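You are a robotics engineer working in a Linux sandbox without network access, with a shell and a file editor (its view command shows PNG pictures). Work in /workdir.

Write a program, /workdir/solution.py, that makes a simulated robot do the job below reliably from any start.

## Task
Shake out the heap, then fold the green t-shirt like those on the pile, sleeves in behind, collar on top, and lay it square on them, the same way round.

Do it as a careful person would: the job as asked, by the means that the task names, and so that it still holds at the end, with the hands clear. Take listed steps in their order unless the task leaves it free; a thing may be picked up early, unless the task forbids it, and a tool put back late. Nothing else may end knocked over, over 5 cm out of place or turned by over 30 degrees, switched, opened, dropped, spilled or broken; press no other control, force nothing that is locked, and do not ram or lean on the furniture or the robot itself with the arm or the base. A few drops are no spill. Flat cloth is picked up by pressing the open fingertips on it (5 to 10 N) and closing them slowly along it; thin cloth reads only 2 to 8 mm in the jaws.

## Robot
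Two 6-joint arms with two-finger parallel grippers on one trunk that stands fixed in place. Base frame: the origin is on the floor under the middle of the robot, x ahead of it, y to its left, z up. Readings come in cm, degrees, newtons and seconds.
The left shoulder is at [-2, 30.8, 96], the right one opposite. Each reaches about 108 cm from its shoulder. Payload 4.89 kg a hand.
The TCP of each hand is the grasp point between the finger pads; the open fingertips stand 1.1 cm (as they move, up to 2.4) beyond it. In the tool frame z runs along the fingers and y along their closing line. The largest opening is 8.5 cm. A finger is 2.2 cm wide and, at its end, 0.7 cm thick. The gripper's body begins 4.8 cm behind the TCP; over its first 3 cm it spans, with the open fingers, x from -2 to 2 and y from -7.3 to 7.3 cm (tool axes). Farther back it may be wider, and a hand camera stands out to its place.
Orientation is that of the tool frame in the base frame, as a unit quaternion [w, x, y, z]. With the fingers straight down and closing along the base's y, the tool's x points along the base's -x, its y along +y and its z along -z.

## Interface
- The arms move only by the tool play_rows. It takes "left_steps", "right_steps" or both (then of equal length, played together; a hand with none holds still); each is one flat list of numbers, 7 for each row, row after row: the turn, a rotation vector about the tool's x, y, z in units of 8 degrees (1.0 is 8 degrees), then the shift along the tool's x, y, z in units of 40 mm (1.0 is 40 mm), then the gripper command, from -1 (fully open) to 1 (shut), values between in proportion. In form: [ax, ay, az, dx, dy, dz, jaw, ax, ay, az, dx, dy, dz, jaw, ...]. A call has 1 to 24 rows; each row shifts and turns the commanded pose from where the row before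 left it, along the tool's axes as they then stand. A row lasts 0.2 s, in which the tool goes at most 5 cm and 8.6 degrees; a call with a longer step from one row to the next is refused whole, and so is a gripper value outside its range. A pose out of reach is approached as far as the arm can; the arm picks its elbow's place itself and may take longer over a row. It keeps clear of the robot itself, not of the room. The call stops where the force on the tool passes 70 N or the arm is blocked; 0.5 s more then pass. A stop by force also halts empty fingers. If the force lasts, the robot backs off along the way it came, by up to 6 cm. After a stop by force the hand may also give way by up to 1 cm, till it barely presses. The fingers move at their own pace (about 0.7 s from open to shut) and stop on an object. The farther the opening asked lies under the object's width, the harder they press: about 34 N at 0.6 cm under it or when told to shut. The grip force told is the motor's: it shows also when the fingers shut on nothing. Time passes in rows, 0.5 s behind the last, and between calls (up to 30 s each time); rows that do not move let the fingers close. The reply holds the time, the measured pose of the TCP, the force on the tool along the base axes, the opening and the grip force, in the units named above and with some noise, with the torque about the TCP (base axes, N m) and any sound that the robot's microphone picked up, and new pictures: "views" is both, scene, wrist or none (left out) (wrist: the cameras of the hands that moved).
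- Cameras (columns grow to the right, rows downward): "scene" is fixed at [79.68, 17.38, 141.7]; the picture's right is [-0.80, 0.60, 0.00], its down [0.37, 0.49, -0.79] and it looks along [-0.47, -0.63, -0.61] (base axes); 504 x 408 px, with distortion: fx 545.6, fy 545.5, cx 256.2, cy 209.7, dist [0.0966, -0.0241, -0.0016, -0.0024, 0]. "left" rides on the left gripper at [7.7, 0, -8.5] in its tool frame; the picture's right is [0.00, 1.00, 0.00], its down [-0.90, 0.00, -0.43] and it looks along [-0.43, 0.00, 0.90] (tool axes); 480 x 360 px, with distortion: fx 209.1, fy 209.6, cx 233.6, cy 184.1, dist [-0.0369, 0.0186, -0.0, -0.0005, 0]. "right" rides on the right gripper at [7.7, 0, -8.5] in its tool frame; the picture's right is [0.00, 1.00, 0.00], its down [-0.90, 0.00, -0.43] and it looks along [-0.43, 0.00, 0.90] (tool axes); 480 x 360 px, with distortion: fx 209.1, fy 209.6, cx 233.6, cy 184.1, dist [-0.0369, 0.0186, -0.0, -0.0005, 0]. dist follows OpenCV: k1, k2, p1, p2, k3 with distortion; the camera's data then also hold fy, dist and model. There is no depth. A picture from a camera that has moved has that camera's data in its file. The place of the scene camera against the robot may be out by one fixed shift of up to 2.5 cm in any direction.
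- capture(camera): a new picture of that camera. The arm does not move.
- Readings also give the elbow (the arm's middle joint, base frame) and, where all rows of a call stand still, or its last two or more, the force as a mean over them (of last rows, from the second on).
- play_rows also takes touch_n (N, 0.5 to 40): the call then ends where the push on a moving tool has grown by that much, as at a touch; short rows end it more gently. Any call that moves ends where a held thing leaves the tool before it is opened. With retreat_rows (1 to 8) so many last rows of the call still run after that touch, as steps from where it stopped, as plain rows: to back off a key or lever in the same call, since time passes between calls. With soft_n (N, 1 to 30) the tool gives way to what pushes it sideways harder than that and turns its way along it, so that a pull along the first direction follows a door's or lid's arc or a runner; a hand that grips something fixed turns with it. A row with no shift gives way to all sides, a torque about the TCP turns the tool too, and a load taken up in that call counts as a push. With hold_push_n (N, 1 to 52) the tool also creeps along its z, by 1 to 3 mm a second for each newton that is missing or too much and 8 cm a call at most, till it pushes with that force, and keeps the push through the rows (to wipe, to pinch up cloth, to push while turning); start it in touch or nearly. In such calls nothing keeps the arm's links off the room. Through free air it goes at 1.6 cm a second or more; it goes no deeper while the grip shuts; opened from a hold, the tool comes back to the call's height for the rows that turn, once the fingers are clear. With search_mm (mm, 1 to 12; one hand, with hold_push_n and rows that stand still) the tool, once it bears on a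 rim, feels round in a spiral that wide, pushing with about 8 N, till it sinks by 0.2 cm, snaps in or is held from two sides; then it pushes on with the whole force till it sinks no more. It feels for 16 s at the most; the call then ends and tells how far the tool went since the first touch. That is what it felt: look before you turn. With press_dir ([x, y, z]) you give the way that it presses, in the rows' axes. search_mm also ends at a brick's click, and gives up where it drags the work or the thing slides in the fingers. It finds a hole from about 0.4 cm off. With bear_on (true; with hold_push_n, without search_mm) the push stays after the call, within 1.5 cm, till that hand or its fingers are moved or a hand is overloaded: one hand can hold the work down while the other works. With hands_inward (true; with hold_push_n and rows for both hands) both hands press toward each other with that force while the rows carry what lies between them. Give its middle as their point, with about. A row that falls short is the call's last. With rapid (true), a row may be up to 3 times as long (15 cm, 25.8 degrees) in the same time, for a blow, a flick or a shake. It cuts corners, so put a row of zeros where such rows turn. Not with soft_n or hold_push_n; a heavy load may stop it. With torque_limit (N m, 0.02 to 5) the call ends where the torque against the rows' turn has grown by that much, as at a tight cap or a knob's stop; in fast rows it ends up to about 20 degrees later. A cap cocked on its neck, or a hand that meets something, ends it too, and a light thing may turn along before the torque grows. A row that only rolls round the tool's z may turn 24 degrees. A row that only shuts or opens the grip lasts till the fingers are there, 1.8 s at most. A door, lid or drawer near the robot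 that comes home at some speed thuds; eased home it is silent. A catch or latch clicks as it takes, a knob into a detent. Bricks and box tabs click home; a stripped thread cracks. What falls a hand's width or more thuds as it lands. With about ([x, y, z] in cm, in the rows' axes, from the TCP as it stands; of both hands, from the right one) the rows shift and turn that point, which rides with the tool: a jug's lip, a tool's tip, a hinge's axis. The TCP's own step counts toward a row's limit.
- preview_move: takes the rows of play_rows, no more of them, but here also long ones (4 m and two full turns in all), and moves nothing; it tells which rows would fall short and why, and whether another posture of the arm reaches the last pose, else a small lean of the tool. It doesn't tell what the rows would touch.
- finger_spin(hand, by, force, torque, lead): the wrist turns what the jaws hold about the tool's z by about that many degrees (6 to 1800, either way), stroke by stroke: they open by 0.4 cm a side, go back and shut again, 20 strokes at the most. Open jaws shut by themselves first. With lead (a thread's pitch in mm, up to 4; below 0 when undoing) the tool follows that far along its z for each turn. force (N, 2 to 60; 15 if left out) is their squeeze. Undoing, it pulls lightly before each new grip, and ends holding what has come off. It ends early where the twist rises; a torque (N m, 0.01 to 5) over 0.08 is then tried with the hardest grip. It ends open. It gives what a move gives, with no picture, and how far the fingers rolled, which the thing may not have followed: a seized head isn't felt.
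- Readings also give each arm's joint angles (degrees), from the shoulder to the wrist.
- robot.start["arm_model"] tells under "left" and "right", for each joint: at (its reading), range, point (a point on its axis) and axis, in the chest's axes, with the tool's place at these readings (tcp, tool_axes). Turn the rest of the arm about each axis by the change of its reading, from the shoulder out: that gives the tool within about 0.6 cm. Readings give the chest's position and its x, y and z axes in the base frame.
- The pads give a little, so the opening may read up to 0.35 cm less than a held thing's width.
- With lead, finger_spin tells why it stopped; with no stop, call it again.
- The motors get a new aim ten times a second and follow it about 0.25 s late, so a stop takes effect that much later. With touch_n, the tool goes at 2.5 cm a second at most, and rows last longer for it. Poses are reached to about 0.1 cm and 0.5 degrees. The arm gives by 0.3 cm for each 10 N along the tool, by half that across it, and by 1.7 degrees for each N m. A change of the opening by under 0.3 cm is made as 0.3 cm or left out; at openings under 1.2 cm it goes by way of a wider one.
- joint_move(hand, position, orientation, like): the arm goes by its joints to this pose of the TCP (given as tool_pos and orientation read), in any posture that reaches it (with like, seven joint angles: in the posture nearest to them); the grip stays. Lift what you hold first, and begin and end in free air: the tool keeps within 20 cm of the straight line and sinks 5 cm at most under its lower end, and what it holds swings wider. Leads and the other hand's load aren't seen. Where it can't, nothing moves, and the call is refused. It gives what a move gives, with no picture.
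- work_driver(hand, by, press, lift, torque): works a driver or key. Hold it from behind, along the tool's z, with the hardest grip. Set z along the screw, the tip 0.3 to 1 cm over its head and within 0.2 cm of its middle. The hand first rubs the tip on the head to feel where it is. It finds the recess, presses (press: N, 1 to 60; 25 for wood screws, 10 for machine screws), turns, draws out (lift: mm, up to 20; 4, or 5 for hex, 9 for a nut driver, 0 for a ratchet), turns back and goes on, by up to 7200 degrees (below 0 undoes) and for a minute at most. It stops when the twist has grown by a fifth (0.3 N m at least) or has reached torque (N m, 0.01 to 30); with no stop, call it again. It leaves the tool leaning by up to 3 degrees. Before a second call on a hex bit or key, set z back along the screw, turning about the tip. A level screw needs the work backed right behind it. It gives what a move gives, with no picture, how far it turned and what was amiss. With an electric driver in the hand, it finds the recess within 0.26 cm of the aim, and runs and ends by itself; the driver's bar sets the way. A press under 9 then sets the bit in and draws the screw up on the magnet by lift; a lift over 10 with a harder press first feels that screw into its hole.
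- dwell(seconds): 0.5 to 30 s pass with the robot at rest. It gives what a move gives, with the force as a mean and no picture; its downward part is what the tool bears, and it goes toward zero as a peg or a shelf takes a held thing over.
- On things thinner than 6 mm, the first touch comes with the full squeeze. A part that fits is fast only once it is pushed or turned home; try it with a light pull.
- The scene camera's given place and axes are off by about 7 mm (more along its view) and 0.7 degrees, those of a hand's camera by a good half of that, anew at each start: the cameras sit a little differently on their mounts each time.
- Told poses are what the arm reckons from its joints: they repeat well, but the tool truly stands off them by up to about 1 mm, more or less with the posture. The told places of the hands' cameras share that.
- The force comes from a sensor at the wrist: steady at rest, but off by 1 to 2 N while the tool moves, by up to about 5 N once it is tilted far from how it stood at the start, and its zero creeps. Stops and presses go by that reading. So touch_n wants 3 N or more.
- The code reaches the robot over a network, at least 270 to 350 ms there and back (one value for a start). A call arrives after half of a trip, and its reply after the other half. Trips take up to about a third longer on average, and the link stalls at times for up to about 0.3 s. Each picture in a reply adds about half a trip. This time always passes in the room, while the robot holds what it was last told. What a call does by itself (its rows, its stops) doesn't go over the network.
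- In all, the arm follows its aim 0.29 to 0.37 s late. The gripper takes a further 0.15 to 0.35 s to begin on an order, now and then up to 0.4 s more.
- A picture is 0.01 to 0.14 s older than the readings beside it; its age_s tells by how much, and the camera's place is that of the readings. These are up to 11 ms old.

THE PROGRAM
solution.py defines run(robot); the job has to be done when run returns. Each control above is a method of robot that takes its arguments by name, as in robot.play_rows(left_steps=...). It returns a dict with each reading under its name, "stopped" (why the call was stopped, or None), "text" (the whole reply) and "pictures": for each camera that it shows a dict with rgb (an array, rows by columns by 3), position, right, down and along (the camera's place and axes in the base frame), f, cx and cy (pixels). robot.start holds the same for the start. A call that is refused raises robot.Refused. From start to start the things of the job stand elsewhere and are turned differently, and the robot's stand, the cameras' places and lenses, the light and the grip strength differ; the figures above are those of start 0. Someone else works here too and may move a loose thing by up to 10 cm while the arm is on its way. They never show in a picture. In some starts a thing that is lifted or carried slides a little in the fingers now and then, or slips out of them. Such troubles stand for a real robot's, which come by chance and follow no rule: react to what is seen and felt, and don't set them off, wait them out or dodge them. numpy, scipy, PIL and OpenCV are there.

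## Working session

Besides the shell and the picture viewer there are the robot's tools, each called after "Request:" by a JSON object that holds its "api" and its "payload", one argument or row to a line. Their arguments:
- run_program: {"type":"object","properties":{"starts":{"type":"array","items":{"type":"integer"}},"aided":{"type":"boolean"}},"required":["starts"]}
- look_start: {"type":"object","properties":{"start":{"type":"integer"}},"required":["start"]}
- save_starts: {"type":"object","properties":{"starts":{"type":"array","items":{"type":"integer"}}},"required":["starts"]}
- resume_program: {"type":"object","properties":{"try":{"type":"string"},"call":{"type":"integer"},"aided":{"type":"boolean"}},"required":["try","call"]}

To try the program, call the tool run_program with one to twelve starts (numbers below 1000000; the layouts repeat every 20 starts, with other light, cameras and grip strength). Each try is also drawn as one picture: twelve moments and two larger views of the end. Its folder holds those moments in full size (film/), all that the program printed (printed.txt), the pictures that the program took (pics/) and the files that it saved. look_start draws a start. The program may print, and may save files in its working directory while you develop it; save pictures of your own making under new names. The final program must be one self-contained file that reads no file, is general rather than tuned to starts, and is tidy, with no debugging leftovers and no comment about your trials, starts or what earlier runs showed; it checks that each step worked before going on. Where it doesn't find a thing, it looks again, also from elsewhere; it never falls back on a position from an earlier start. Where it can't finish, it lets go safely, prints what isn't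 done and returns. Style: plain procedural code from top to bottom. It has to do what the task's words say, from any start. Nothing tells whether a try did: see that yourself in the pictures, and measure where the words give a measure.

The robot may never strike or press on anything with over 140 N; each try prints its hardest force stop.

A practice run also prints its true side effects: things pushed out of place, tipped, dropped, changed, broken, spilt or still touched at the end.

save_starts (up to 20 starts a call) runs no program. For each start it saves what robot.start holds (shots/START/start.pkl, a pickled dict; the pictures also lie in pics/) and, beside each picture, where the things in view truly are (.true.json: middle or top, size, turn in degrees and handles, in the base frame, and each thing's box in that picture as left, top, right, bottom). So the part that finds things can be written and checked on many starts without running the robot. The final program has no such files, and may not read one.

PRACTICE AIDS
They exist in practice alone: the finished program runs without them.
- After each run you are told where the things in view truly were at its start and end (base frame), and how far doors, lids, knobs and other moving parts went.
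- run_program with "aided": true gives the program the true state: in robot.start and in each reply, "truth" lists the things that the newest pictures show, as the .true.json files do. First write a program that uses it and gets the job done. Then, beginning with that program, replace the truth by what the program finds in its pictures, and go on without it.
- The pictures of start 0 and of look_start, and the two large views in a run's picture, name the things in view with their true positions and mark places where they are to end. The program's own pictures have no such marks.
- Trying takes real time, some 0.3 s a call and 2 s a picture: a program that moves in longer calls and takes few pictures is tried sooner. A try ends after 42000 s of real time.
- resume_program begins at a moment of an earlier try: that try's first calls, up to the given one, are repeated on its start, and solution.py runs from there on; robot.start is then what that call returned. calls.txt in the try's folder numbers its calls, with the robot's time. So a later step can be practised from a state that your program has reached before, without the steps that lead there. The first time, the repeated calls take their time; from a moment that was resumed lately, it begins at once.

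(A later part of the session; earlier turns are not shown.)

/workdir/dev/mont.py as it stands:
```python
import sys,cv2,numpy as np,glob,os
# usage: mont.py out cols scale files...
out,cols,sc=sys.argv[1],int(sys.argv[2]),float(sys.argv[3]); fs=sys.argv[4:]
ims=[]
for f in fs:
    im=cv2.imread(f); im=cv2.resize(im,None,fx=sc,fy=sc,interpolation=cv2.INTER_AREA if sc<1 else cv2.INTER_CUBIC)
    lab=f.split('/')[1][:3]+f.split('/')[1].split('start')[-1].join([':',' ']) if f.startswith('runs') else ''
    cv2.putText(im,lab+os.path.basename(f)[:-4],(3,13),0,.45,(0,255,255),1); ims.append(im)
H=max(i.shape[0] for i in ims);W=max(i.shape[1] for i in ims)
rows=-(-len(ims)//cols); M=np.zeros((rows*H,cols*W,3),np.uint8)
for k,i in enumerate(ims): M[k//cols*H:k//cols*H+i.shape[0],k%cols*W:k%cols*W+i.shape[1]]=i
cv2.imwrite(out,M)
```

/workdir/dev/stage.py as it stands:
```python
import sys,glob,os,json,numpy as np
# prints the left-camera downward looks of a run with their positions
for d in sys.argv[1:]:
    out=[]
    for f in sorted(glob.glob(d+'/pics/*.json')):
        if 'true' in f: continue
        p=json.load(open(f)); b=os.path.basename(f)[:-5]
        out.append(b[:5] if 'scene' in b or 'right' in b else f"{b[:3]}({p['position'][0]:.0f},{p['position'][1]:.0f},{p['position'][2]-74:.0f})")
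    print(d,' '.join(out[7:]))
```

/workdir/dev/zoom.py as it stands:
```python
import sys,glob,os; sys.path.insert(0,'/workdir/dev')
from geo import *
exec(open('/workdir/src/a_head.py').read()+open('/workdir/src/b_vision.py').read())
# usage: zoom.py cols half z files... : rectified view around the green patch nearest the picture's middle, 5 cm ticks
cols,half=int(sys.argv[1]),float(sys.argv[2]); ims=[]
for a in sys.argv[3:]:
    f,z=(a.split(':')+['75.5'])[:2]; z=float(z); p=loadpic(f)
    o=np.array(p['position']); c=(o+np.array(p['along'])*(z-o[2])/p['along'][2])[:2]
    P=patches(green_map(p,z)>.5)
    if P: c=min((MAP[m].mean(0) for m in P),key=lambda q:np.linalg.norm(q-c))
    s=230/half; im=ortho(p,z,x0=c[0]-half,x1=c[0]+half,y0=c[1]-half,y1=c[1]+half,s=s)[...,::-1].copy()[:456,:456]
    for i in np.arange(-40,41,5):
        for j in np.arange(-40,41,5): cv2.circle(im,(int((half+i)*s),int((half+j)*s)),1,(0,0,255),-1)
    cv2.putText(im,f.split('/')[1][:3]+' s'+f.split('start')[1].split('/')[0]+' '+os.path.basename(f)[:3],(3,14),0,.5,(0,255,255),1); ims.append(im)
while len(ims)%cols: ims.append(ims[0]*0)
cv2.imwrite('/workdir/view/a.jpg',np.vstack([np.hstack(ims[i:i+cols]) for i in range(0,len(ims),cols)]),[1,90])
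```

```bash
cd /workdir && cut -c1-250 runs/016_start23/log.txt; python3 dev/stage.py runs/016_start*
```

```text
felt t 18.2 | l [48.27, 80.11, 79.72] F[0.2, 0.0, 1.1] gap 8.51 g 0.1 | r [50.12, -22.98, 131.36] F[0.1, -0.2, 0.0] gap 8.51 g 0.0
felt t 28.3 | l [51.8, 51.28, 75.08] F[0.1, -0.3, 0.6] gap 8.51 g 0.2 | r [50.13, -22.98, 131.36] F[0.4, 0.0, 0.0] gap 8.51 g 0.1
  pile {'middle': array([48.19, 80.18]), 'angle': 12.88, 'size': array([34.43, 27.54]), 'fullness': 0.98} (array([64.93, 83.95]), np.float64(12.772549087211729)) (np.float64(0.975), np.float64(0.125), np.float32(52.246506)) ([49.7, 80.0, 77.8], 13.0)
SURVEY {'table': 73.98, 'walls': array([102.48, 152.95]), 'right_edge': -0.05, 'loaded': False, 'pile': {'middle': array([48.19, 80.18]), 'angle': np.float64(12.877390852266275), 'size': array([34.43, 27.54]), 'fullness': np.float64(0.984174122723501
VAR 3 {'leans': (0, 0), 'opening': 5.5, 'once': True}
PUSH from [48.19 80.18 12.88] to [ 44.    91.95 -90.  ] via [48. 71.  0.]
down t 47.8 | l [54.26, 101.77, 75.26] F[0.2, -0.2, 0.6] gap 8.51 g 0.0 | r [48.0, -34.95, 115.93] F[1.0, 0.3, -0.1] gap 8.51 g 0.2
pushed t 51.6 | l [58.53, 87.34, 75.4] F[-0.5, 4.2, 0.5] gap 8.51 g 0.0 | r [47.99, -34.95, 115.93] F[1.2, 0.4, 0.3] gap 8.51 g 0.0
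  pile {'middle': array([48.16, 70.74]), 'angle': 0.92, 'size': array([34.41, 27.5 ]), 'fullness': 0.99} (array([65.67, 71.16]), np.float64(1.2915263108375257)) (np.float64(0.95), np.float64(0.2), np.float32(52.560055)) ([49.7, 70.4, 77.8], 1.0)
PUSH from [48.16 70.74  0.92] to [ 44.    91.95 -90.  ] via [ 69.  65. -30.]
down t 66.6 | l [24.82, 79.87, 75.3] F[0.1, -0.2, -0.4] gap 8.51 g 0.0 | r [47.98, -34.96, 115.93] F[0.8, 0.6, -0.2] gap 8.51 g 0.2
pushed t 72.4 | l [56.64, 83.28, 75.3] F[-5.7, 2.3, 0.5] gap 8.51 g 0.1 | r [47.97, -34.96, 115.94] F[0.8, 0.5, -0.1] gap 8.51 g 0.1
  pile {'middle': array([67.32, 65.39]), 'angle': -28.53, 'size': array([34.45, 27.61]), 'fullness': 0.98} (array([82.54, 57.04]), np.float64(-28.59976433598945)) (np.float64(0.95), np.float64(0.1), np.float32(51.697723)) ([68.8, 64.6, 77.8], -29.0)
PUSH from [ 67.32  65.39 -28.53] to [ 44.    91.95 -90.  ] via [ 44.    91.95 -90.  ]
down t 89.8 | l [83.18, 45.96, 75.29] F[-0.1, -0.1, 0.1] gap 8.51 g 0.0 | r [47.98, -34.97, 115.93] F[0.6, -0.7, 1.2] gap 8.51 g 0.1
pushed t 98.8 | l [34.3, 71.89, 75.33] F[1.1, -4.9, 0.2] gap 8.51 g 0.1 | r [47.99, -34.97, 115.93] F[0.7, 0.0, 0.6] gap 8.51 g 0.0
  pile {'middle': array([42.62, 93.91]), 'angle': -88.67, 'size': array([34.44, 27.5 ]), 'fullness': 0.99} (array([43.07, 76.57]), np.float64(-88.74920358895068)) (np.float64(0.95), np.float64(0.25), np.float32(50.892315)) ([43.5, 92.8, 77.8], -89.0)
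   T corner own [[68.8, 13.8, 74.3], [54.3, 17.6, 74.2], [69.8, 25.0, 74.1], [61.9, 9.7, 74.1]] neck [45.8, 26.8, 74.8] open 0.13 top 86.2 corners [[46.4, 15.6, 79.4], [64.9, 7.9, 75.5], [67.8, 28.4, 74.1], [47.3, 28.3, 74.5]]
CORNER [66.85 26.43] [-2.95  1.43]
pinched t 122.9 | l [66.92, 26.47, 76.78] F[1.4, -0.9, 8.3] gap 0.68 g 17.3 | r [47.97, -34.98, 115.94] F[0.9, 0.9, 0.6] gap 8.51 g 0.0
high t 130.3 | l [61.98, 27.86, 170.64] F[-0.9, 0.9, -2.7] gap 0.68 g 17.0 | r [38.87, 11.4, 111.22] F[2.5, -1.3, 1.7] gap 8.51 g 0.0
   T hang own [[54.0, 25.1, 98.0], [64.6, 26.8, 119.5], [66.1, 27.4, 173.0], [64.0, 35.3, 104.6]] neck [67.9, 22.4, 138.2] open 0.07 top 173.2 corners [[53.2, 23.5, 100.3], [69.6, 20.5, 145.5], [69.3, 33.3, 118.4], [62.6, 36.1, 105.2]]
TIP [54.44 25.26 97.48] [ 0.44  0.16 -0.52]
air grasp t 148.6 | l [61.95, 27.83, 170.61] F[-0.6, 0.6, -2.5] gap 0.68 g 16.8 | r [55.79, 26.99, 98.8] F[2.3, 0.5, 2.4] gap 0.2 g 23.1
spread t 152.7 | l [52.02, 58.95, 132.09] F[-0.5, -0.1, -1.7] gap 0.68 g 17.7 | r [51.92, -11.02, 132.09] F[1.7, 0.4, 0.3] gap 0.2 g 23.1
   T diag own [[81.8, -12.5, 83.7], [58.0, 18.9, 74.2], [86.4, 61.7, 74.1], [38.6, 14.8, 74.1]] neck [53.2, 49.4, 74.2] open 0.64 top 86.7 corners [[38.7, 12.0, 75.0], [81.8, -12.5, 83.7], [88.5, 60.3, 74.2], [57.1, 56.4, 74.2]]
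DIAG [52.97 49.57] 134.49 1 1.0 [-0.23  0.17]
slack t 179.7 | l [42.68, 29.47, 76.6] F[1.5, 0.0, 5.3] gap 0.4 g 6.9 | r [81.76, -10.79, 84.02] F[0.7, 0.4, -0.3] gap 0.2 g 23.0
pinched t 183.7 | l [42.67, 29.48, 76.67] F[0.2, 0.2, 1.7] gap 0.33 g 17.7 | r [81.76, -10.78, 84.02] F[0.8, 0.2, -0.5] gap 0.2 g 22.5
side hold t 191.4 | l [70.04, 60.44, 138.0] F[-0.3, -0.1, -1.6] gap 0.33 g 17.5 | r [69.99, 2.94, 137.97] F[2.3, -0.3, -0.2] gap 0.2 g 22.4
out 58
   T front own [[35.4, 0.6, 74.2], [73.8, 1.7, 74.2], [93.3, 54.1, 74.5], [46.6, 54.6, 74.1]] neck [57.2, 66.9, 74.2] open 0.85 top 76.6 corners [[37.0, 62.5, 75.3], [34.7, 1.0, 75.3], [76.3, 0.9, 74.2], [94.3, 53.3, 74.6]]
FRONT (array([56.05, 67.31]), np.float64(90.67208936424964)) (np.float64(0.975), np.float64(0.475), np.float32(46.97835)) [-1.15  0.41]
FLAT -23.07 18.96 [(np.float64(-65.7678967806943), np.float64(-2.24294067532195)), (np.float64(-65.33023552780006), np.float64(-0.5553654195300939)), (np.float64(-64.64259147432628), np.float64(-2.638059503152968))]
pinched t 224.4 | l [77.17, 34.17, 76.62] F[-1.0, 0.0, 8.5] gap 0.35 g 22.7 | r [40.06, 33.65, 76.84] F[1.1, 0.1, 7.9] gap 0.48 g 23.2
MISHAP the left hand fell short t 226.8 | l [78.25, 35.18, 88.45] F[-0.1, -0.2, -0.1] gap 0.35 g 22.8 | r [41.91, 29.22, 90.08] F[1.7, -0.2, 0.9] gap 0.4 g 22.4
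   T  own [[36.3, 4.7, 74.3], [77.3, 9.2, 74.2], [93.7, 47.2, 74.5], [47.5, 44.0, 74.1]] neck [57.5, 57.3, 74.2] open 0.66 top 89.6 corners [[37.6, 51.7, 74.5], [36.3, 4.7, 74.3], [79.9, 8.9, 74.2], [93.7, 47.2, 74.5]]
let_go failed t 230.6 | l [78.2, 36.59, 92.26] F[0.2, -0.4, 0.2] gap 2.97 g 0.1 | r [41.91, 29.23, 90.06] F[1.7, -0.1, 0.5] gap 0.4 g 23.0
let_go failed t 233.4 | l [77.95, 38.04, 96.09] F[0.0, -0.4, -0.6] gap 2.97 g 0.0 | r [41.92, 29.23, 90.06] F[1.4, -0.2, 1.1] gap 0.4 g 23.0
  pile {'middle': array([42.54, 93.94]), 'angle': -88.65, 'size': array([34.43, 27.38]), 'fullness': 0.99} (array([42.96, 76.61]), np.float64(-88.91095308536487)) (np.float64(0.95), np.float64(0.3), np.float32(51.2207)) ([43.5, 92.8, 77.8], -89.0)
  spread [55.47 57.24] 96.37 0.86 True [93.94 46.14]
   T corner own [[36.2, 4.3, 74.2], [77.1, 9.3, 74.2], [93.1, 47.2, 74.5], [47.4, 43.9, 74.1]] neck [57.2, 57.4, 74.2] open 0.66 top 89.6 corners [[37.4, 51.6, 74.4], [36.2, 4.3, 74.2], [79.7, 9.0, 74.2], [94.1, 46.4, 74.7]]
CORNER [92.38 45.88] [-0.72 -1.33]
pinched t 260.3 | l [92.58, 45.84, 76.59] F[1.1, -0.5, 6.2] gap 0.35 g 22.8 | r [41.91, 29.22, 90.07] F[2.4, 1.2, 0.3] gap 0.4 g 22.5
high t 268.4 | l [62.45, 27.68, 170.6] F[-3.5, -1.0, -10.7] gap 0.35 g 22.9 | r [38.74, 11.38, 111.43] F[6.3, 1.4, 8.9] gap 0.4 g 22.7
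   T hang own [[60.4, 20.0, 88.2], [59.1, 23.9, 113.2], [64.3, 27.3, 170.5], [58.4, 16.6, 98.9]] neck [65.4, 29.2, 131.7] open 0.08 top 172.2 corners [[45.9, 2.4, 108.9], [45.9, 2.4, 108.9], [70.2, 22.1, 109.6], [65.9, 32.7, 138.7]]
TIP [69.52 28.33 82.48] [ 9.12  8.33 -5.72]
MISHAP stopped in row 10 (left hand): the held thing left the tool; the commanded pose is now the measured one t 283.7 | l [62.53, 27.73, 170.68] F[-0.5, 0.5, -1.5] gap 0.0 g 18.1 | r [60.0, 17.0, 93.16] F[2.6, -0.4, 1.4] gap 0.35 g 22.5
   T  own [[61.3, 19.8, 74.1], [76.3, 30.1, 74.2], [65.5, 30.0, 82.0], [57.4, 14.8, 75.4]] neck [59.7, 35.5, 74.6] open 0.14 top 95.2 corners [[54.4, 13.4, 77.1], [74.1, 14.4, 79.1], [77.6, 30.5, 74.2], [55.1, 36.8, 74.2]]
PUSH from [ 42.54  93.94 -88.65] to [48.19 80.18 12.88] via None
MISHAP the pile is not back in its place t 310.5 | l [47.88, 61.93, 115.96] F[0.1, -0.3, 0.1] gap 8.51 g 0.0 | r [47.88, -34.97, 115.88] F[0.7, -0.4, -0.5] gap 8.47 g 0.0
   T  own [[51.2, 12.7, 77.0], [62.2, 13.5, 74.2], [60.5, 25.4, 74.1], [56.7, 16.9, 81.4]] neck [52.3, 24.5, 74.5] open 0.17 top 82.8 corners [[47.1, 22.7, 76.0], [57.1, 5.2, 76.0], [76.6, 25.8, 75.8], [60.9, 33.7, 74.8]]
  pile {'middle': array([42.55, 93.93]), 'angle': -88.51, 'size': array([34.45, 27.4 ]), 'fullness': 0.99} (array([42.91, 76.59]), np.float64(-88.99749435121142)) (np.float64(0.95), np.float64(0.275), np.float32(50.798317)) ([43.5, 92.8, 77.8], -89.0
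PUSH from [ 42.55  93.93 -88.51] to [48.19 80.18 12.88] via None
MISHAP the pile is not back in its place t 314.1 | l [48.57, 94.0, 118.33] F[0.2, -0.1, -0.2] gap 8.51 g 0.0 | r [47.91, -34.96, 115.89] F[0.5, -0.2, -0.1] gap 8.47 g 0.1
   T  own [[51.2, 12.7, 77.0], [62.2, 13.5, 74.2], [60.5, 25.4, 74.1], [56.7, 16.9, 81.4]] neck [52.3, 24.5, 74.5] open 0.17 top 82.8 corners [[47.1, 22.7, 76.0], [57.1, 5.2, 76.0], [76.6, 25.8, 75.8], [60.9, 33.7, 74.8]]
END t 319.2 | l [48.01, 61.98, 116.05] F[-0.3, -0.3, -0.5] gap 8.51 g 0.1 | r [47.91, -34.97, 115.88] F[-0.3, -0.5, 0.1] gap 8.47 g 0.1
runs/016_start20 018(50,28,54) 031(48,11,54) 040(60,29,54) 049(52,59,54) 052(39,-8,64) 054(55,-17,40) 065_r 067_r 069_r 081(54,3,58) 097(53,11,66) 107_s 116(53,-3,56) 119(51,61,54) 126(52,40,54) 134_s 142(53,42,56) 144(53,72,28) 146_s 154(60,14,54) 162(48,5,54) 169(49,29,54)
runs/016_start21 019(63,57,54) 031(63,38,54) 039(70,53,54) 048(52,72,54) 050(56,6,64) 053(74,8,40) 063_r 066_r 068_r 080(55,16,58) 095(56,22,66) 108_s 117(54,-3,56) 119(52,73,54) 127(52,38,54) 147_s 155(53,39,56) 157(53,69,28) 165(60,14,54) 173(64,58,54)
runs/016_start23 018(48,80,54) 029(48,71,54) 038(67,64,54) 050(44,92,54) 053(56,20,64) 055(66,26,40) 066_r 068_r 070_r 082(54,36,58) 099(59,39,66) 105_s 111(61,39,64) 114(43,94,54) 116(59,33,64) 119(82,45,40) 128_r 130_r 132_r 135_s 145_s 147(42,94,54) 148_s
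runs/016_start26 017(59,65,54) 030(57,59,54) 038(69,53,54) 047(52,77,54) 050(53,9,64) 052(70,11,40) 063_r 065_r 068_r 079(54,21,58) 094(57,25,66) 104_s 113(53,2,56) 116(52,78,54) 123(52,43,54) 137_s 145(52,44,56) 147(52,73,28) 149_s 157(54,20,54) 165(58,66,54) 172(58,66,54)
runs/016_start28 017(54,65,54) 030(69,57,54) 042(51,82,54) 045(58,16,64) 047(76,19,40) 058_r 060_r 063_r 074(54,26,58) 089(57,30,66) 100_s 109(54,7,56) 111(51,84,54) 119(51,49,54) 141_s 149(52,49,56) 151(52,79,28) 153_s 161(60,23,54) 169(54,66,54) 176(54,65,54)
runs/016_start29 017(45,54,54) 029(45,83,54) 039(54,44,54) 049(52,66,54) 051(46,-1,64) 054(60,2,40) 064_r 067_r 069_r 083(54,10,58) 099(53,16,66) 113_s 122(53,-3,56) 124(51,67,54) 132(52,40,54) 147_s 155(53,41,56) 157(53,71,28) 159_s 168(45,74,54) 175(45,56,54) 182(44,54,54) 188(45,47,54) 195(45,56,54)
runs/016_start31 017(46,70,54) 030(63,68,54) 039(44,87,54) 042(57,16,64) 044(66,25,40) 058_r 060_r 063_r 074(54,31,58) 089(58,35,66) 101_s 110(53,12,56) 113(43,89,54) 120(44,55,54) 129_s 137(45,55,56) 139(45,85,28) 141_s 150(45,86,54) 157(45,70,54)
runs/016_start32 018(58,38,54) 031(60,20,54) 040(66,38,54) 049(52,59,54) 051(46,-2,64) 054(64,-5,40) 064_r 067_r 069_r 083(54,3,58) 097(53,11,66) 106_s 115(53,-3,56) 117(52,60,54) 124(52,39,54) 138_s 146(53,40,56) 148(53,70,28) 157(54,68,54) 164(58,38,54)
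runs/016_start33 018(67,44,54) 030(69,29,54) 039(71,44,54) 048(56,59,54) 050(53,1,64) 053(72,-1,40) 067_r 069_r 071_r 085(56,5,58) 099(54,13,66) 111_s 120(54,-2,56) 122(55,61,54) 129(56,40,54) 138_s 146(56,41,56) 148(56,70,28) 156(64,14,54) 163(67,44,54)
runs/016_start34 017(46,48,54) 029(45,62,54) 038(69,50,54) 047(52,67,54) 049(50,3,64) 052(68,4,40) 063_r 065_r 068_r 079(54,11,58) 094(54,16,66) 103_s 112(53,-3,56) 115(53,68,54) 122(52,39,54) 131_s 139(53,40,56) 141(53,70,28) 150(51,68,54) 157(46,49,54)
runs/016_start36 017(64,60,54) 029(69,60,54) 038(55,77,54) 041(55,9,64) 043(73,12,40) 057_r 059_r 062_r 073(59,21,58) 090(57,26,66) 101_s 110(55,2,56) 113(54,79,54) 120(55,45,54) 137_s 145(55,46,56) 147(56,75,28) 149_s 157(66,26,54) 165(63,53,54) 172(64,62,54)
runs/016_start39 017(44,64,54) 029(42,83,54) 038(67,58,54) 047(52,78,54) 050(52,5,64) 052(63,11,40) 063_r 065_r 068_r 079(54,22,58) 096(57,25,66) 106_s 115(53,3,56) 117(52,79,54) 125(52,45,54) 135_s 143(52,45,56) 145(52,75,28) 154(48,77,54) 161(43,64,54)
```

```bash
cd /workdir && f(){ echo runs/016_start$1/pics/$2_left.png:80; }; python3 dev/zoom.py 4 23 $(f 21 155) $(f 32 146) $(f 28 149) $(f 33 146) $(f 26 145) $(f 34 139) $(f 36 145) $(f 29 155) $(f 20 142) $(f 31 137) $(f 39 143); cp view/a.jpg view/b.jpg; g(){ echo runs/016_start$1/pics/$2_left.png:75; }; python3 dev/zoom.py 4 34 $(g 21 117) $(g 32 115) $(g 28 109) $(g 33 120) $(g 26 113) $(g 34 112) $(g 36 110) $(g 29 122) $(g 20 116) $(g 31 110) $(g 39 115)
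```

```text
(no output)
```

View /workdir/view/b.jpg

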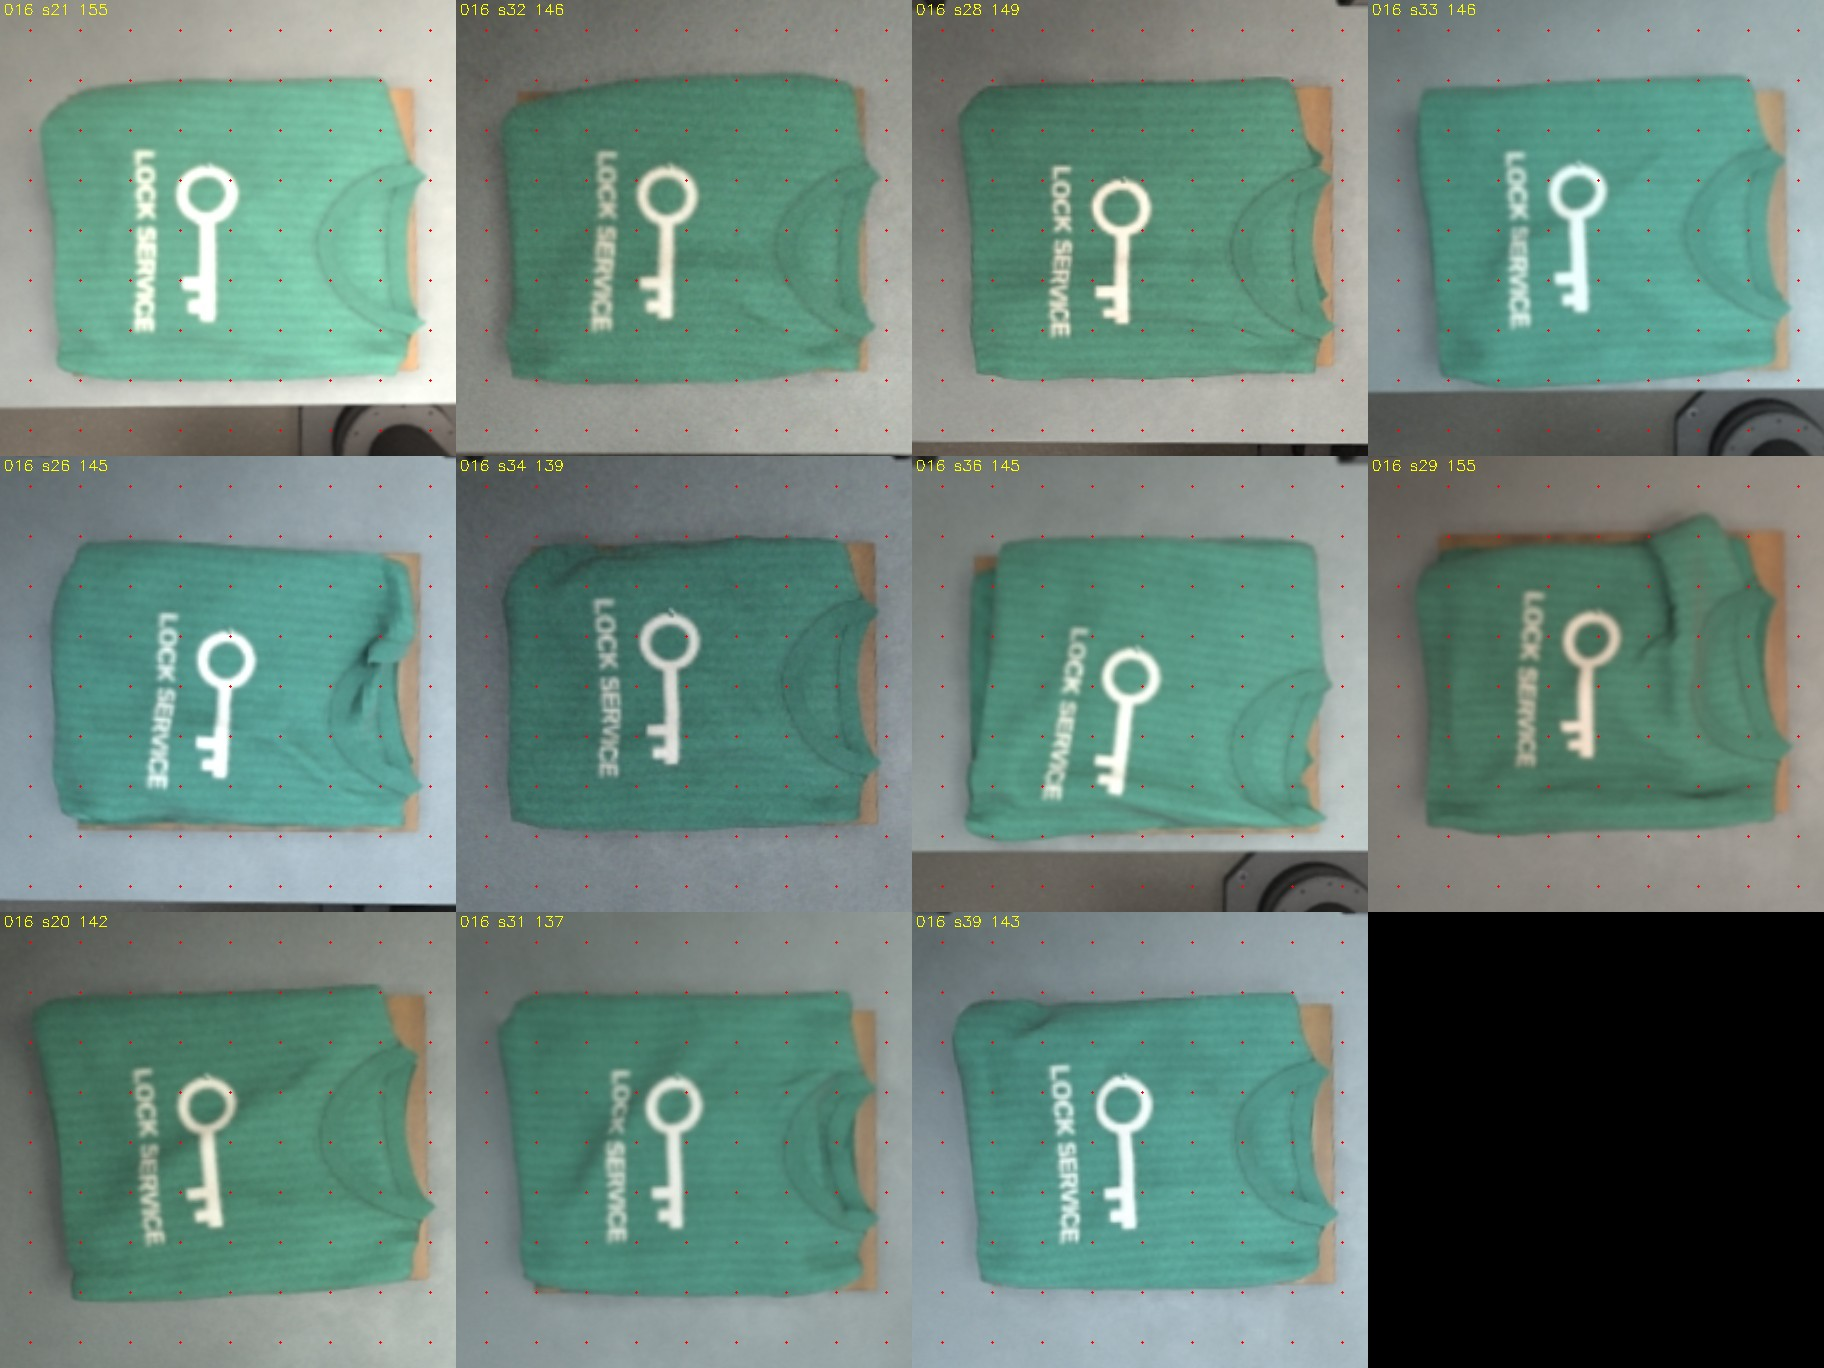

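View /workdir/view/a.jpg

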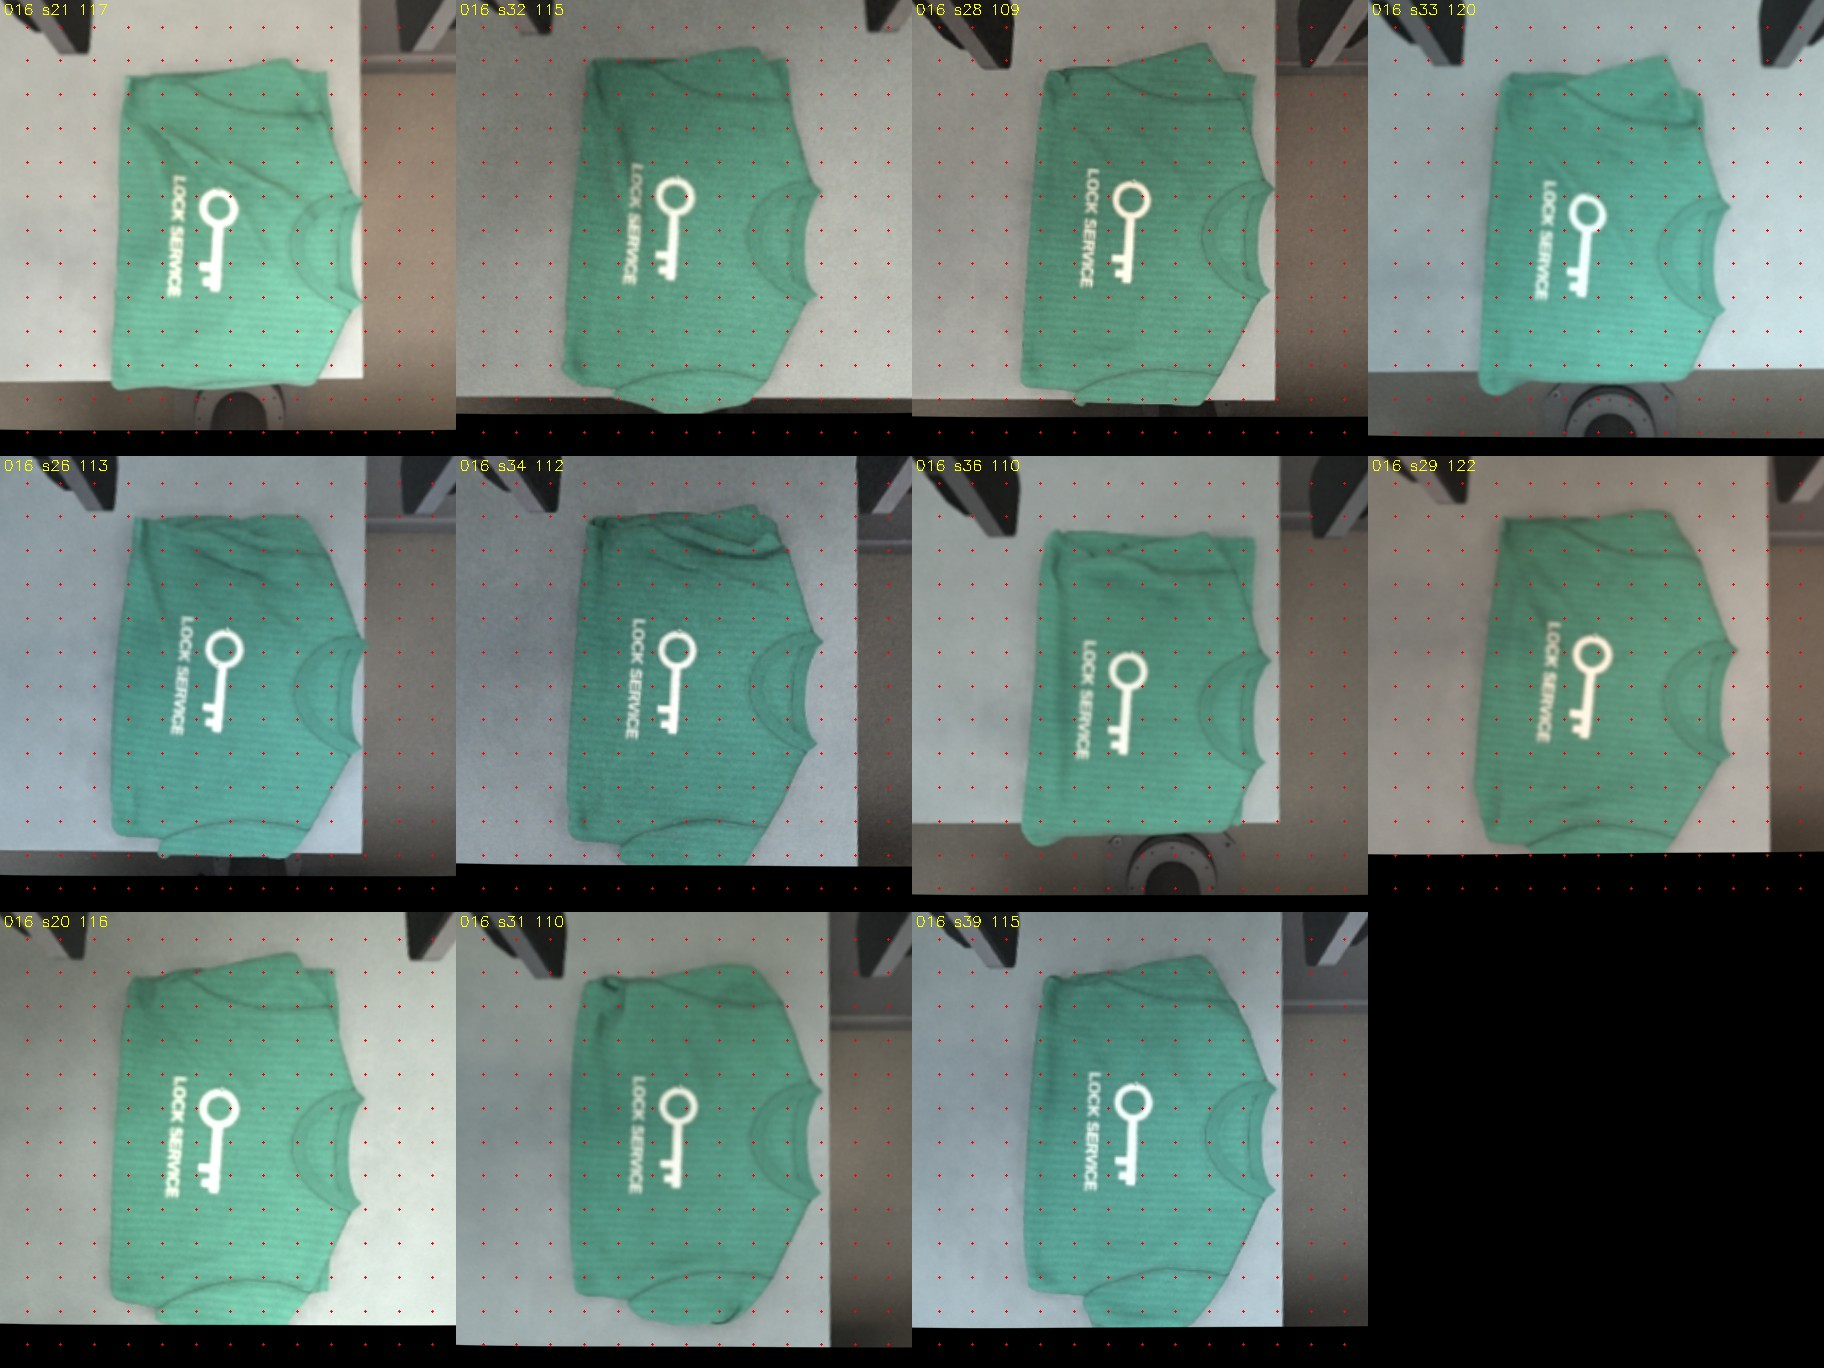

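```bash
cd /workdir && for k in 21 32 28 33 26 34 36 29 20 31 39; do echo "== $k $(grep ^VAR runs/016_start$k/log.txt)"; awk '/^FLAT/{f=1} f' runs/016_start$k/log.txt | sed 's/np.float64//g; s/np.float32//g' | python3 -c "
import sys,re
for l in sys.stdin:
    if l.startswith('over'): break
    if re.match('slack|pinched|FRONT|HALF|   T front',l):
        l=re.sub(r'(\d\.\d)\d+(?=[,)])',r'\1',l); l=re.sub(r' F\[.*?\]','',l); l=re.sub(r' open .*','',l); print(l.rstrip()[:200])
"; done
```

```text
== 21 VAR 1 {'leans': (15, 33), 'opening': 5.5, 'once': True}
slack t 222.4 | l [78.8, 13.9, 76.6] gap 0.28 g 39.3 | r [38.1, 13.2, 76.75] gap 0.48 g 4.6
pinched t 226.4 | l [78.8, 13.9, 76.61] gap 0.28 g 39.4 | r [38.1, 13.2, 76.87] gap 0.36 g 33.4
   T front own [[78.3, -14.5, 74.4], [33.9, -10.4, 74.4], [31.8, -0.9, 60.9], [75.0, -8.7, 74.5]] neck [52.4, -18.4, 74.2]
FRONT (array([ 53.2, -17.98]), (-93.1)) ((1.0), (0.0), (60.7)) [0.85 0.42]
HALF [((-34.0), (-2.5)), ((-33.9), (-0.1)), ((-34.0), (0.3)), ((-34.4), (-1.0)), ((-34.5), (-3.4))] ((-22.2), (24.1)) clear 17.5
slack t 305.7 | l [42.6, 15.1, 76.76] gap 0.56 g 7.5 | r [39.9, -15.4, 76.84] gap 0.4 g 9.2
pinched t 309.9 | l [42.6, 15.2, 76.83] gap 0.44 g 24.2 | r [39.9, -15.4, 76.84] gap 0.4 g 9.2
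pinched t 319.8 | l [42.6, 15.2, 76.87] gap 0.44 g 23.9 | r [39.8, -13.9, 76.87] gap 0.44 g 40.0
pinched t 334.5 | l [42.6, 15.2, 76.87] gap 0.44 g 23.8 | r [39.8, -12.4, 77.0] gap 0.76 g 14.5
== 32 VAR 12 {'leans': (15, 33), 'opening': 5.5, 'once': True}
pinched t 227.0 | l [78.7, 0.0, 76.64] gap 0.33 g 42.4 | r [37.9, 0.1, 76.68] gap 0.33 g 42.7
   T front own [[78.7, -14.2, 75.0], [31.9, -10.3, 74.2], [28.0, 0.3, 73.2], [73.6, -9.4, 74.8]] neck [51.5, -17.2, 74.2]
FRONT (array([ 51.9, -17.81]), (-94.0)) ((1.0), (0.2), (53.8)) [ 0.44 -0.61]
HALF [((-34.4), (-2.6)), ((-34.6), (-0.2)), ((-34.6), (-0.2)), ((-34.2), (-0.8)), ((-34.1), (-3.0))] ((-23.9), (24.5)) clear 18.5
pinched t 305.6 | l [41.7, 16.1, 76.91] gap 0.44 g 42.9 | r [38.3, -13.6, 76.89] gap 0.44 g 9.4
pinched t 320.8 | l [41.7, 16.1, 76.92] gap 0.44 g 43.0 | r [38.5, -12.0, 76.89] gap 0.6 g 11.3
== 28 VAR 8 {'leans': (15, 33), 'opening': 5.5, 'once': True}
pinched t 200.7 | l [78.6, 24.7, 76.61] gap 0.36 g 30.7 | r [38.6, 22.7, 76.73] gap 0.4 g 11.5
   T front own [[77.3, -7.0, 74.2], [35.6, 2.1, 74.1], [27.2, 8.3, 64.6], [75.9, 0.8, 74.6]] neck [52.8, -7.4, 74.2]
FRONT (array([52.4, -7.52]), (-93.2)) ((1.0), (0.2), (54.9)) [-0.38 -0.12]
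HALF [((-34.0), (-3.3)), ((-34.1), (-0.6)), ((-33.8), (-0.2)), ((-33.5), (-0.6)), ((-33.3), (-2.0))] ((-23.9), (23.4)) clear 28.25
slack t 279.4 | l [42.1, 25.7, 76.98] gap 0.76 g 6.3 | r [39.0, -4.6, 76.82] gap 0.36 g 10.0
pinched t 283.4 | l [42.1, 25.7, 77.05] gap 0.51 g 30.8 | r [39.0, -4.6, 76.82] gap 0.36 g 9.9
slack t 298.2 | l [42.1, 25.7, 77.05] gap 0.51 g 31.0 | r [39.2, -3.0, 76.95] gap 0.68 g 5.4
pinched t 302.4 | l [42.1, 25.7, 77.05] gap 0.51 g 31.3 | r [39.2, -3.0, 77.03] gap 0.44 g 30.9
pinched t 316.8 | l [42.1, 25.7, 77.05] gap 0.51 g 30.7 | r [39.3, -1.6, 77.0] gap 0.76 g 10.6
== 33 VAR 13 {'leans': (0, 0), 'opening': 5.5, 'once': True}
slack t 235.1 | l [83.1, 2.5, 76.67] gap 0.6 g 4.2 | r [43.5, -0.0, 76.71] gap 0.36 g 40.0
pinched t 239.3 | l [83.1, 2.5, 76.7] gap 0.36 g 41.6 | r [43.5, -0.0, 76.71] gap 0.36 g 40.0
   T front own [[77.6, -13.3, 74.2], [39.3, -9.4, 74.1], [35.4, -0.3, 59.2], [81.2, -8.8, 75.0]] neck [55.4, -16.7, 74.2]
FRONT (array([ 56.  , -16.54]), (-92.8)) ((0.9), (0.1), (44.5)) [0.6  0.16]
HALF [((-34.1), (-2.4)), ((-34.0), (-0.2)), ((-33.8), (-0.2)), ((-33.6), (-0.5)), ((-33.4), (-2.4))] ((-22.0), (25.5)) clear 19.0
pinched t 311.6 | l [45.2, 15.6, 76.9] gap 0.48 g 42.0 | r [42.5, -11.9, 76.95] gap 0.65 g 26.3
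== 26 VAR 6 {'leans': (15, 33), 'opening': 7, 'once': True}
pinched t 206.1 | l [78.1, 20.2, 76.64] gap 0.35 g 34.1 | r [39.7, 18.6, 76.86] gap 0.57 g 25.4
   T front own [[78.0, -3.4, 75.1], [33.5, -3.9, 74.2], [26.8, 3.8, 64.8], [72.1, -3.0, 76.3]] neck [52.5, -13.2, 74.2]
FRONT (array([ 52.9, -13.14]), (-95.0)) ((1.0), (0.3), (50.3)) [0.47 0.06]
HALF [((-34.0), (-2.8)), ((-34.5), (-0.1)), ((-35.0), (0.1)), ((-34.6), (-0.6)), ((-34.2), (-3.6))] ((-23.9), (23.5)) clear 22.75
pinched t 290.0 | l [43.7, 20.9, 76.92] gap 0.68 g 8.0 | r [39.7, -8.9, 76.8] gap 0.43 g 33.7
pinched t 301.9 | l [43.7, 21.0, 76.92] gap 0.68 g 7.9 | r [39.9, -7.4, 76.97] gap 0.49 g 33.6
== 34 VAR 14 {'leans': (15, 33), 'opening': 7, 'once': True}
pinched t 208.4 | l [75.4, 7.0, 76.6] gap 0.36 g 25.7 | r [35.3, 7.5, 76.82] gap 0.49 g 35.9
   T front own [[77.1, -10.1, 74.1], [34.6, -8.9, 74.2], [28.2, -1.4, 74.1], [75.6, -9.1, 75.4]] neck [52.2, -17.2, 74.2]
FRONT (array([ 51.8, -17.59]), (-93.4)) ((1.0), (0.1), (52.4)) [-0.31 -0.39]
HALF [((-34.5), (-3.0)), ((-34.7), (-0.6)), ((-34.7), (-0.3)), ((-34.5), (-0.7)), ((-34.2), (-2.8))] ((-24.3), (23.8)) clear 18.5
pinched t 284.2 | l [41.5, 16.4, 76.85] gap 0.53 g 25.9 | r [38.5, -13.5, 76.89] gap 0.49 g 35.4
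== 36 VAR 16 {'leans': (15, 33), 'opening': 7, 'once': True}
pinched t 204.2 | l [81.1, 18.9, 76.61] gap 0.36 g 31.8 | r [42.4, 18.5, 76.82] gap 0.36 g 28.6
   T front own [[81.2, -11.1, 74.2], [38.3, -6.8, 71.5], [35.5, 4.9, 57.9], [73.1, -3.5, 74.7]] neck [55.4, -11.1, 74.3]
FRONT (array([ 55.  , -11.29]), (-93.2)) ((1.0), (0.1), (50.8)) [-0.4  -0.19]
HALF [((-33.7), (-3.0)), ((-33.4), (-0.6)), ((-33.1), (-0.4)), ((-33.0), (-0.6)), ((-33.1), (-1.5))] ((-21.5), (24.8)) clear 24.0
pinched t 283.6 | l [44.5, 21.2, 76.92] gap 0.68 g 8.6 | r [41.4, -9.3, 76.77] gap 0.08 g 2.9
pinched t 292.1 | l [44.5, 21.2, 76.91] gap 0.68 g 8.2 | r [41.4, -9.8, 76.7] gap 0.12 g 24.4
pinched t 302.1 | l [44.5, 21.2, 76.91] gap 0.68 g 8.0 | r [41.5, -8.1, 76.84] gap 0.64 g 19.9
== 29 VAR 9 {'leans': (0, 0), 'opening': 5.5, 'once': True}
slack t 232.2 | l [74.3, 7.5, 76.64] gap 0.36 g 21.8 | r [34.0, 6.6, 76.66] gap 0.72 g 2.5
slack t 240.1 | l [74.3, 7.5, 76.64] gap 0.36 g 21.4 | r [34.0, 6.6, 76.7] gap 0.4 g 5.8
pinched t 243.5 | l [74.3, 7.5, 76.64] gap 0.36 g 22.2 | r [33.9, 6.6, 76.69] gap 0.36 g 15.6
   T front own [[75.9, -8.2, 75.2], [33.2, -8.7, 74.2], [29.5, -4.1, 74.1], [71.1, -8.8, 75.9]] neck [49.7, -17.9, 74.2]
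FRONT (array([ 49.0, -17.81]), (-95.2)) ((1.0), (0.1), (66.8)) [-0.61  0.09]
HALF [((-34.6), (-2.9)), ((-35.0), (-0.0)), ((-35.2), (0.0)), ((-34.7), (-1.0)), ((-34.3), (-3.9))] ((-24.1), (23.8)) clear 19.0
slack t 320.4 | l [39.6, 16.0, 76.88] gap 0.8 g 7.2 | r [35.9, -10.7, 76.81] gap 0.44 g 21.9
pinched t 329.0 | l [39.6, 16.0, 76.97] gap 0.72 g 10.6 | r [35.9, -10.7, 76.81] gap 0.44 g 21.7
pinched t 339.9 | l [39.6, 16.0, 77.0] gap 0.72 g 10.8 | r [35.9, -9.1, 76.83] gap 0.76 g 18.2
== 20 VAR 0 {'leans': (0, 0), 'opening': 7, 'once': True}
pinched t 222.5 | l [79.9, 2.6, 76.6] gap 0.35 g 20.9 | r [39.6, -0.0, 76.75] gap 0.72 g 10.7
   T front own [[79.3, -15.1, 74.2], [32.7, -13.3, 74.2], [29.3, -1.5, 74.1], [75.4, -8.3, 74.5]] neck [52.6, -17.2, 74.2]
FRONT (array([ 52.0, -16.94]), (-94.1)) ((1.0), (0.1), (55.6)) [-0.52  0.26]
HALF [((-34.2), (-1.5)), ((-34.4), (0.1)), ((-34.8), (-0.1)), ((-34.7), (-0.7)), ((-34.7), (-2.7))] ((-25.0), (23.6)) clear 19.0
pinched t 296.6 | l [41.7, 16.2, 76.84] gap 0.72 g 13.4 | r [38.4, -11.1, 76.85] gap 0.72 g 17.7
== 31 VAR 11 {'leans': (0, 0), 'opening': 7, 'once': True}
slack t 203.6 | l [76.9, 28.7, 76.63] gap 0.38 g 12.2 | r [37.8, 28.2, 76.8] gap 0.58 g 6.8
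pinched t 207.3 | l [76.9, 28.7, 76.63] gap 0.38 g 12.0 | r [37.8, 28.2, 76.88] gap 0.38 g 32.9
   T front own [[82.8, 8.5, 74.2], [37.6, 6.5, 74.2], [30.8, 18.1, 74.1], [76.9, 9.3, 74.5]] neck [56.1, -1.7, 74.2]
FRONT (array([56.7, -1.79]), (-91.4)) ((1.0), (0.2), (47.9)) [ 0.62 -0.09]
HALF [((-34.6), (-3.3)), ((-35.0), (-0.5)), ((-35.0), (-0.2)), ((-35.1), (-0.8)), ((-34.7), (-3.2))] ((-23.9), (23.5)) clear 34.0
pinched t 287.2 | l [45.3, 31.2, 76.83] gap 0.77 g 11.9 | r [42.9, 4.3, 76.74] gap 0.67 g 10.9
== 39 VAR 19 {'leans': (0, 0), 'opening': 7, 'once': True}
pinched t 223.1 | l [75.1, 19.0, 76.61] gap 0.36 g 22.5 | r [35.6, 18.4, 76.81] gap 0.6 g 9.4
   T front own [[74.6, -3.4, 74.9], [34.0, -3.9, 74.2], [30.6, 5.1, 74.1], [75.7, -2.6, 76.2]] neck [53.9, -11.9, 74.2]
FRONT (array([ 53.9, -11.78]), (-91.9)) ((1.0), (0.3), (47.5)) [0.05 0.12]
HALF [((-34.4), (-2.7)), ((-34.6), (-0.3)), ((-34.5), (0.0)), ((-33.9), (-0.6)), ((-33.3), (-3.3))] ((-24.2), (22.5)) clear 23.75
slack t 305.4 | l [42.8, 21.1, 76.82] gap 0.64 g 14.2 | r [40.3, -6.1, 76.73] gap 0.68 g 7.8
pinched t 309.2 | l [42.8, 21.1, 76.82] gap 0.64 g 14.0 | r [40.3, -6.1, 76.77] gap 0.56 g 22.6
```

```bash
cd /workdir && f(){ echo runs/016_start$1/pics/$2_scene.png; }; python3 dev/mont.py view/a.jpg 4 0.9 $(f 26 137) $(f 29 147) $(f 21 147) $(f 32 138) $(f 28 141) $(f 33 138) $(f 34 131) $(f 36 137) $(f 20 134) $(f 31 129) $(f 39 135); f(){ echo runs/016_start$1/pics/$2_left.png; }; python3 dev/mont.py view/b.jpg 4 0.95 $(f 26 147) $(f 29 157) $(f 21 157) $(f 32 148) $(f 28 151) $(f 33 148) $(f 34 141) $(f 36 147) $(f 20 144) $(f 31 139) $(f 39 145)
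```

```text
(no output)
```

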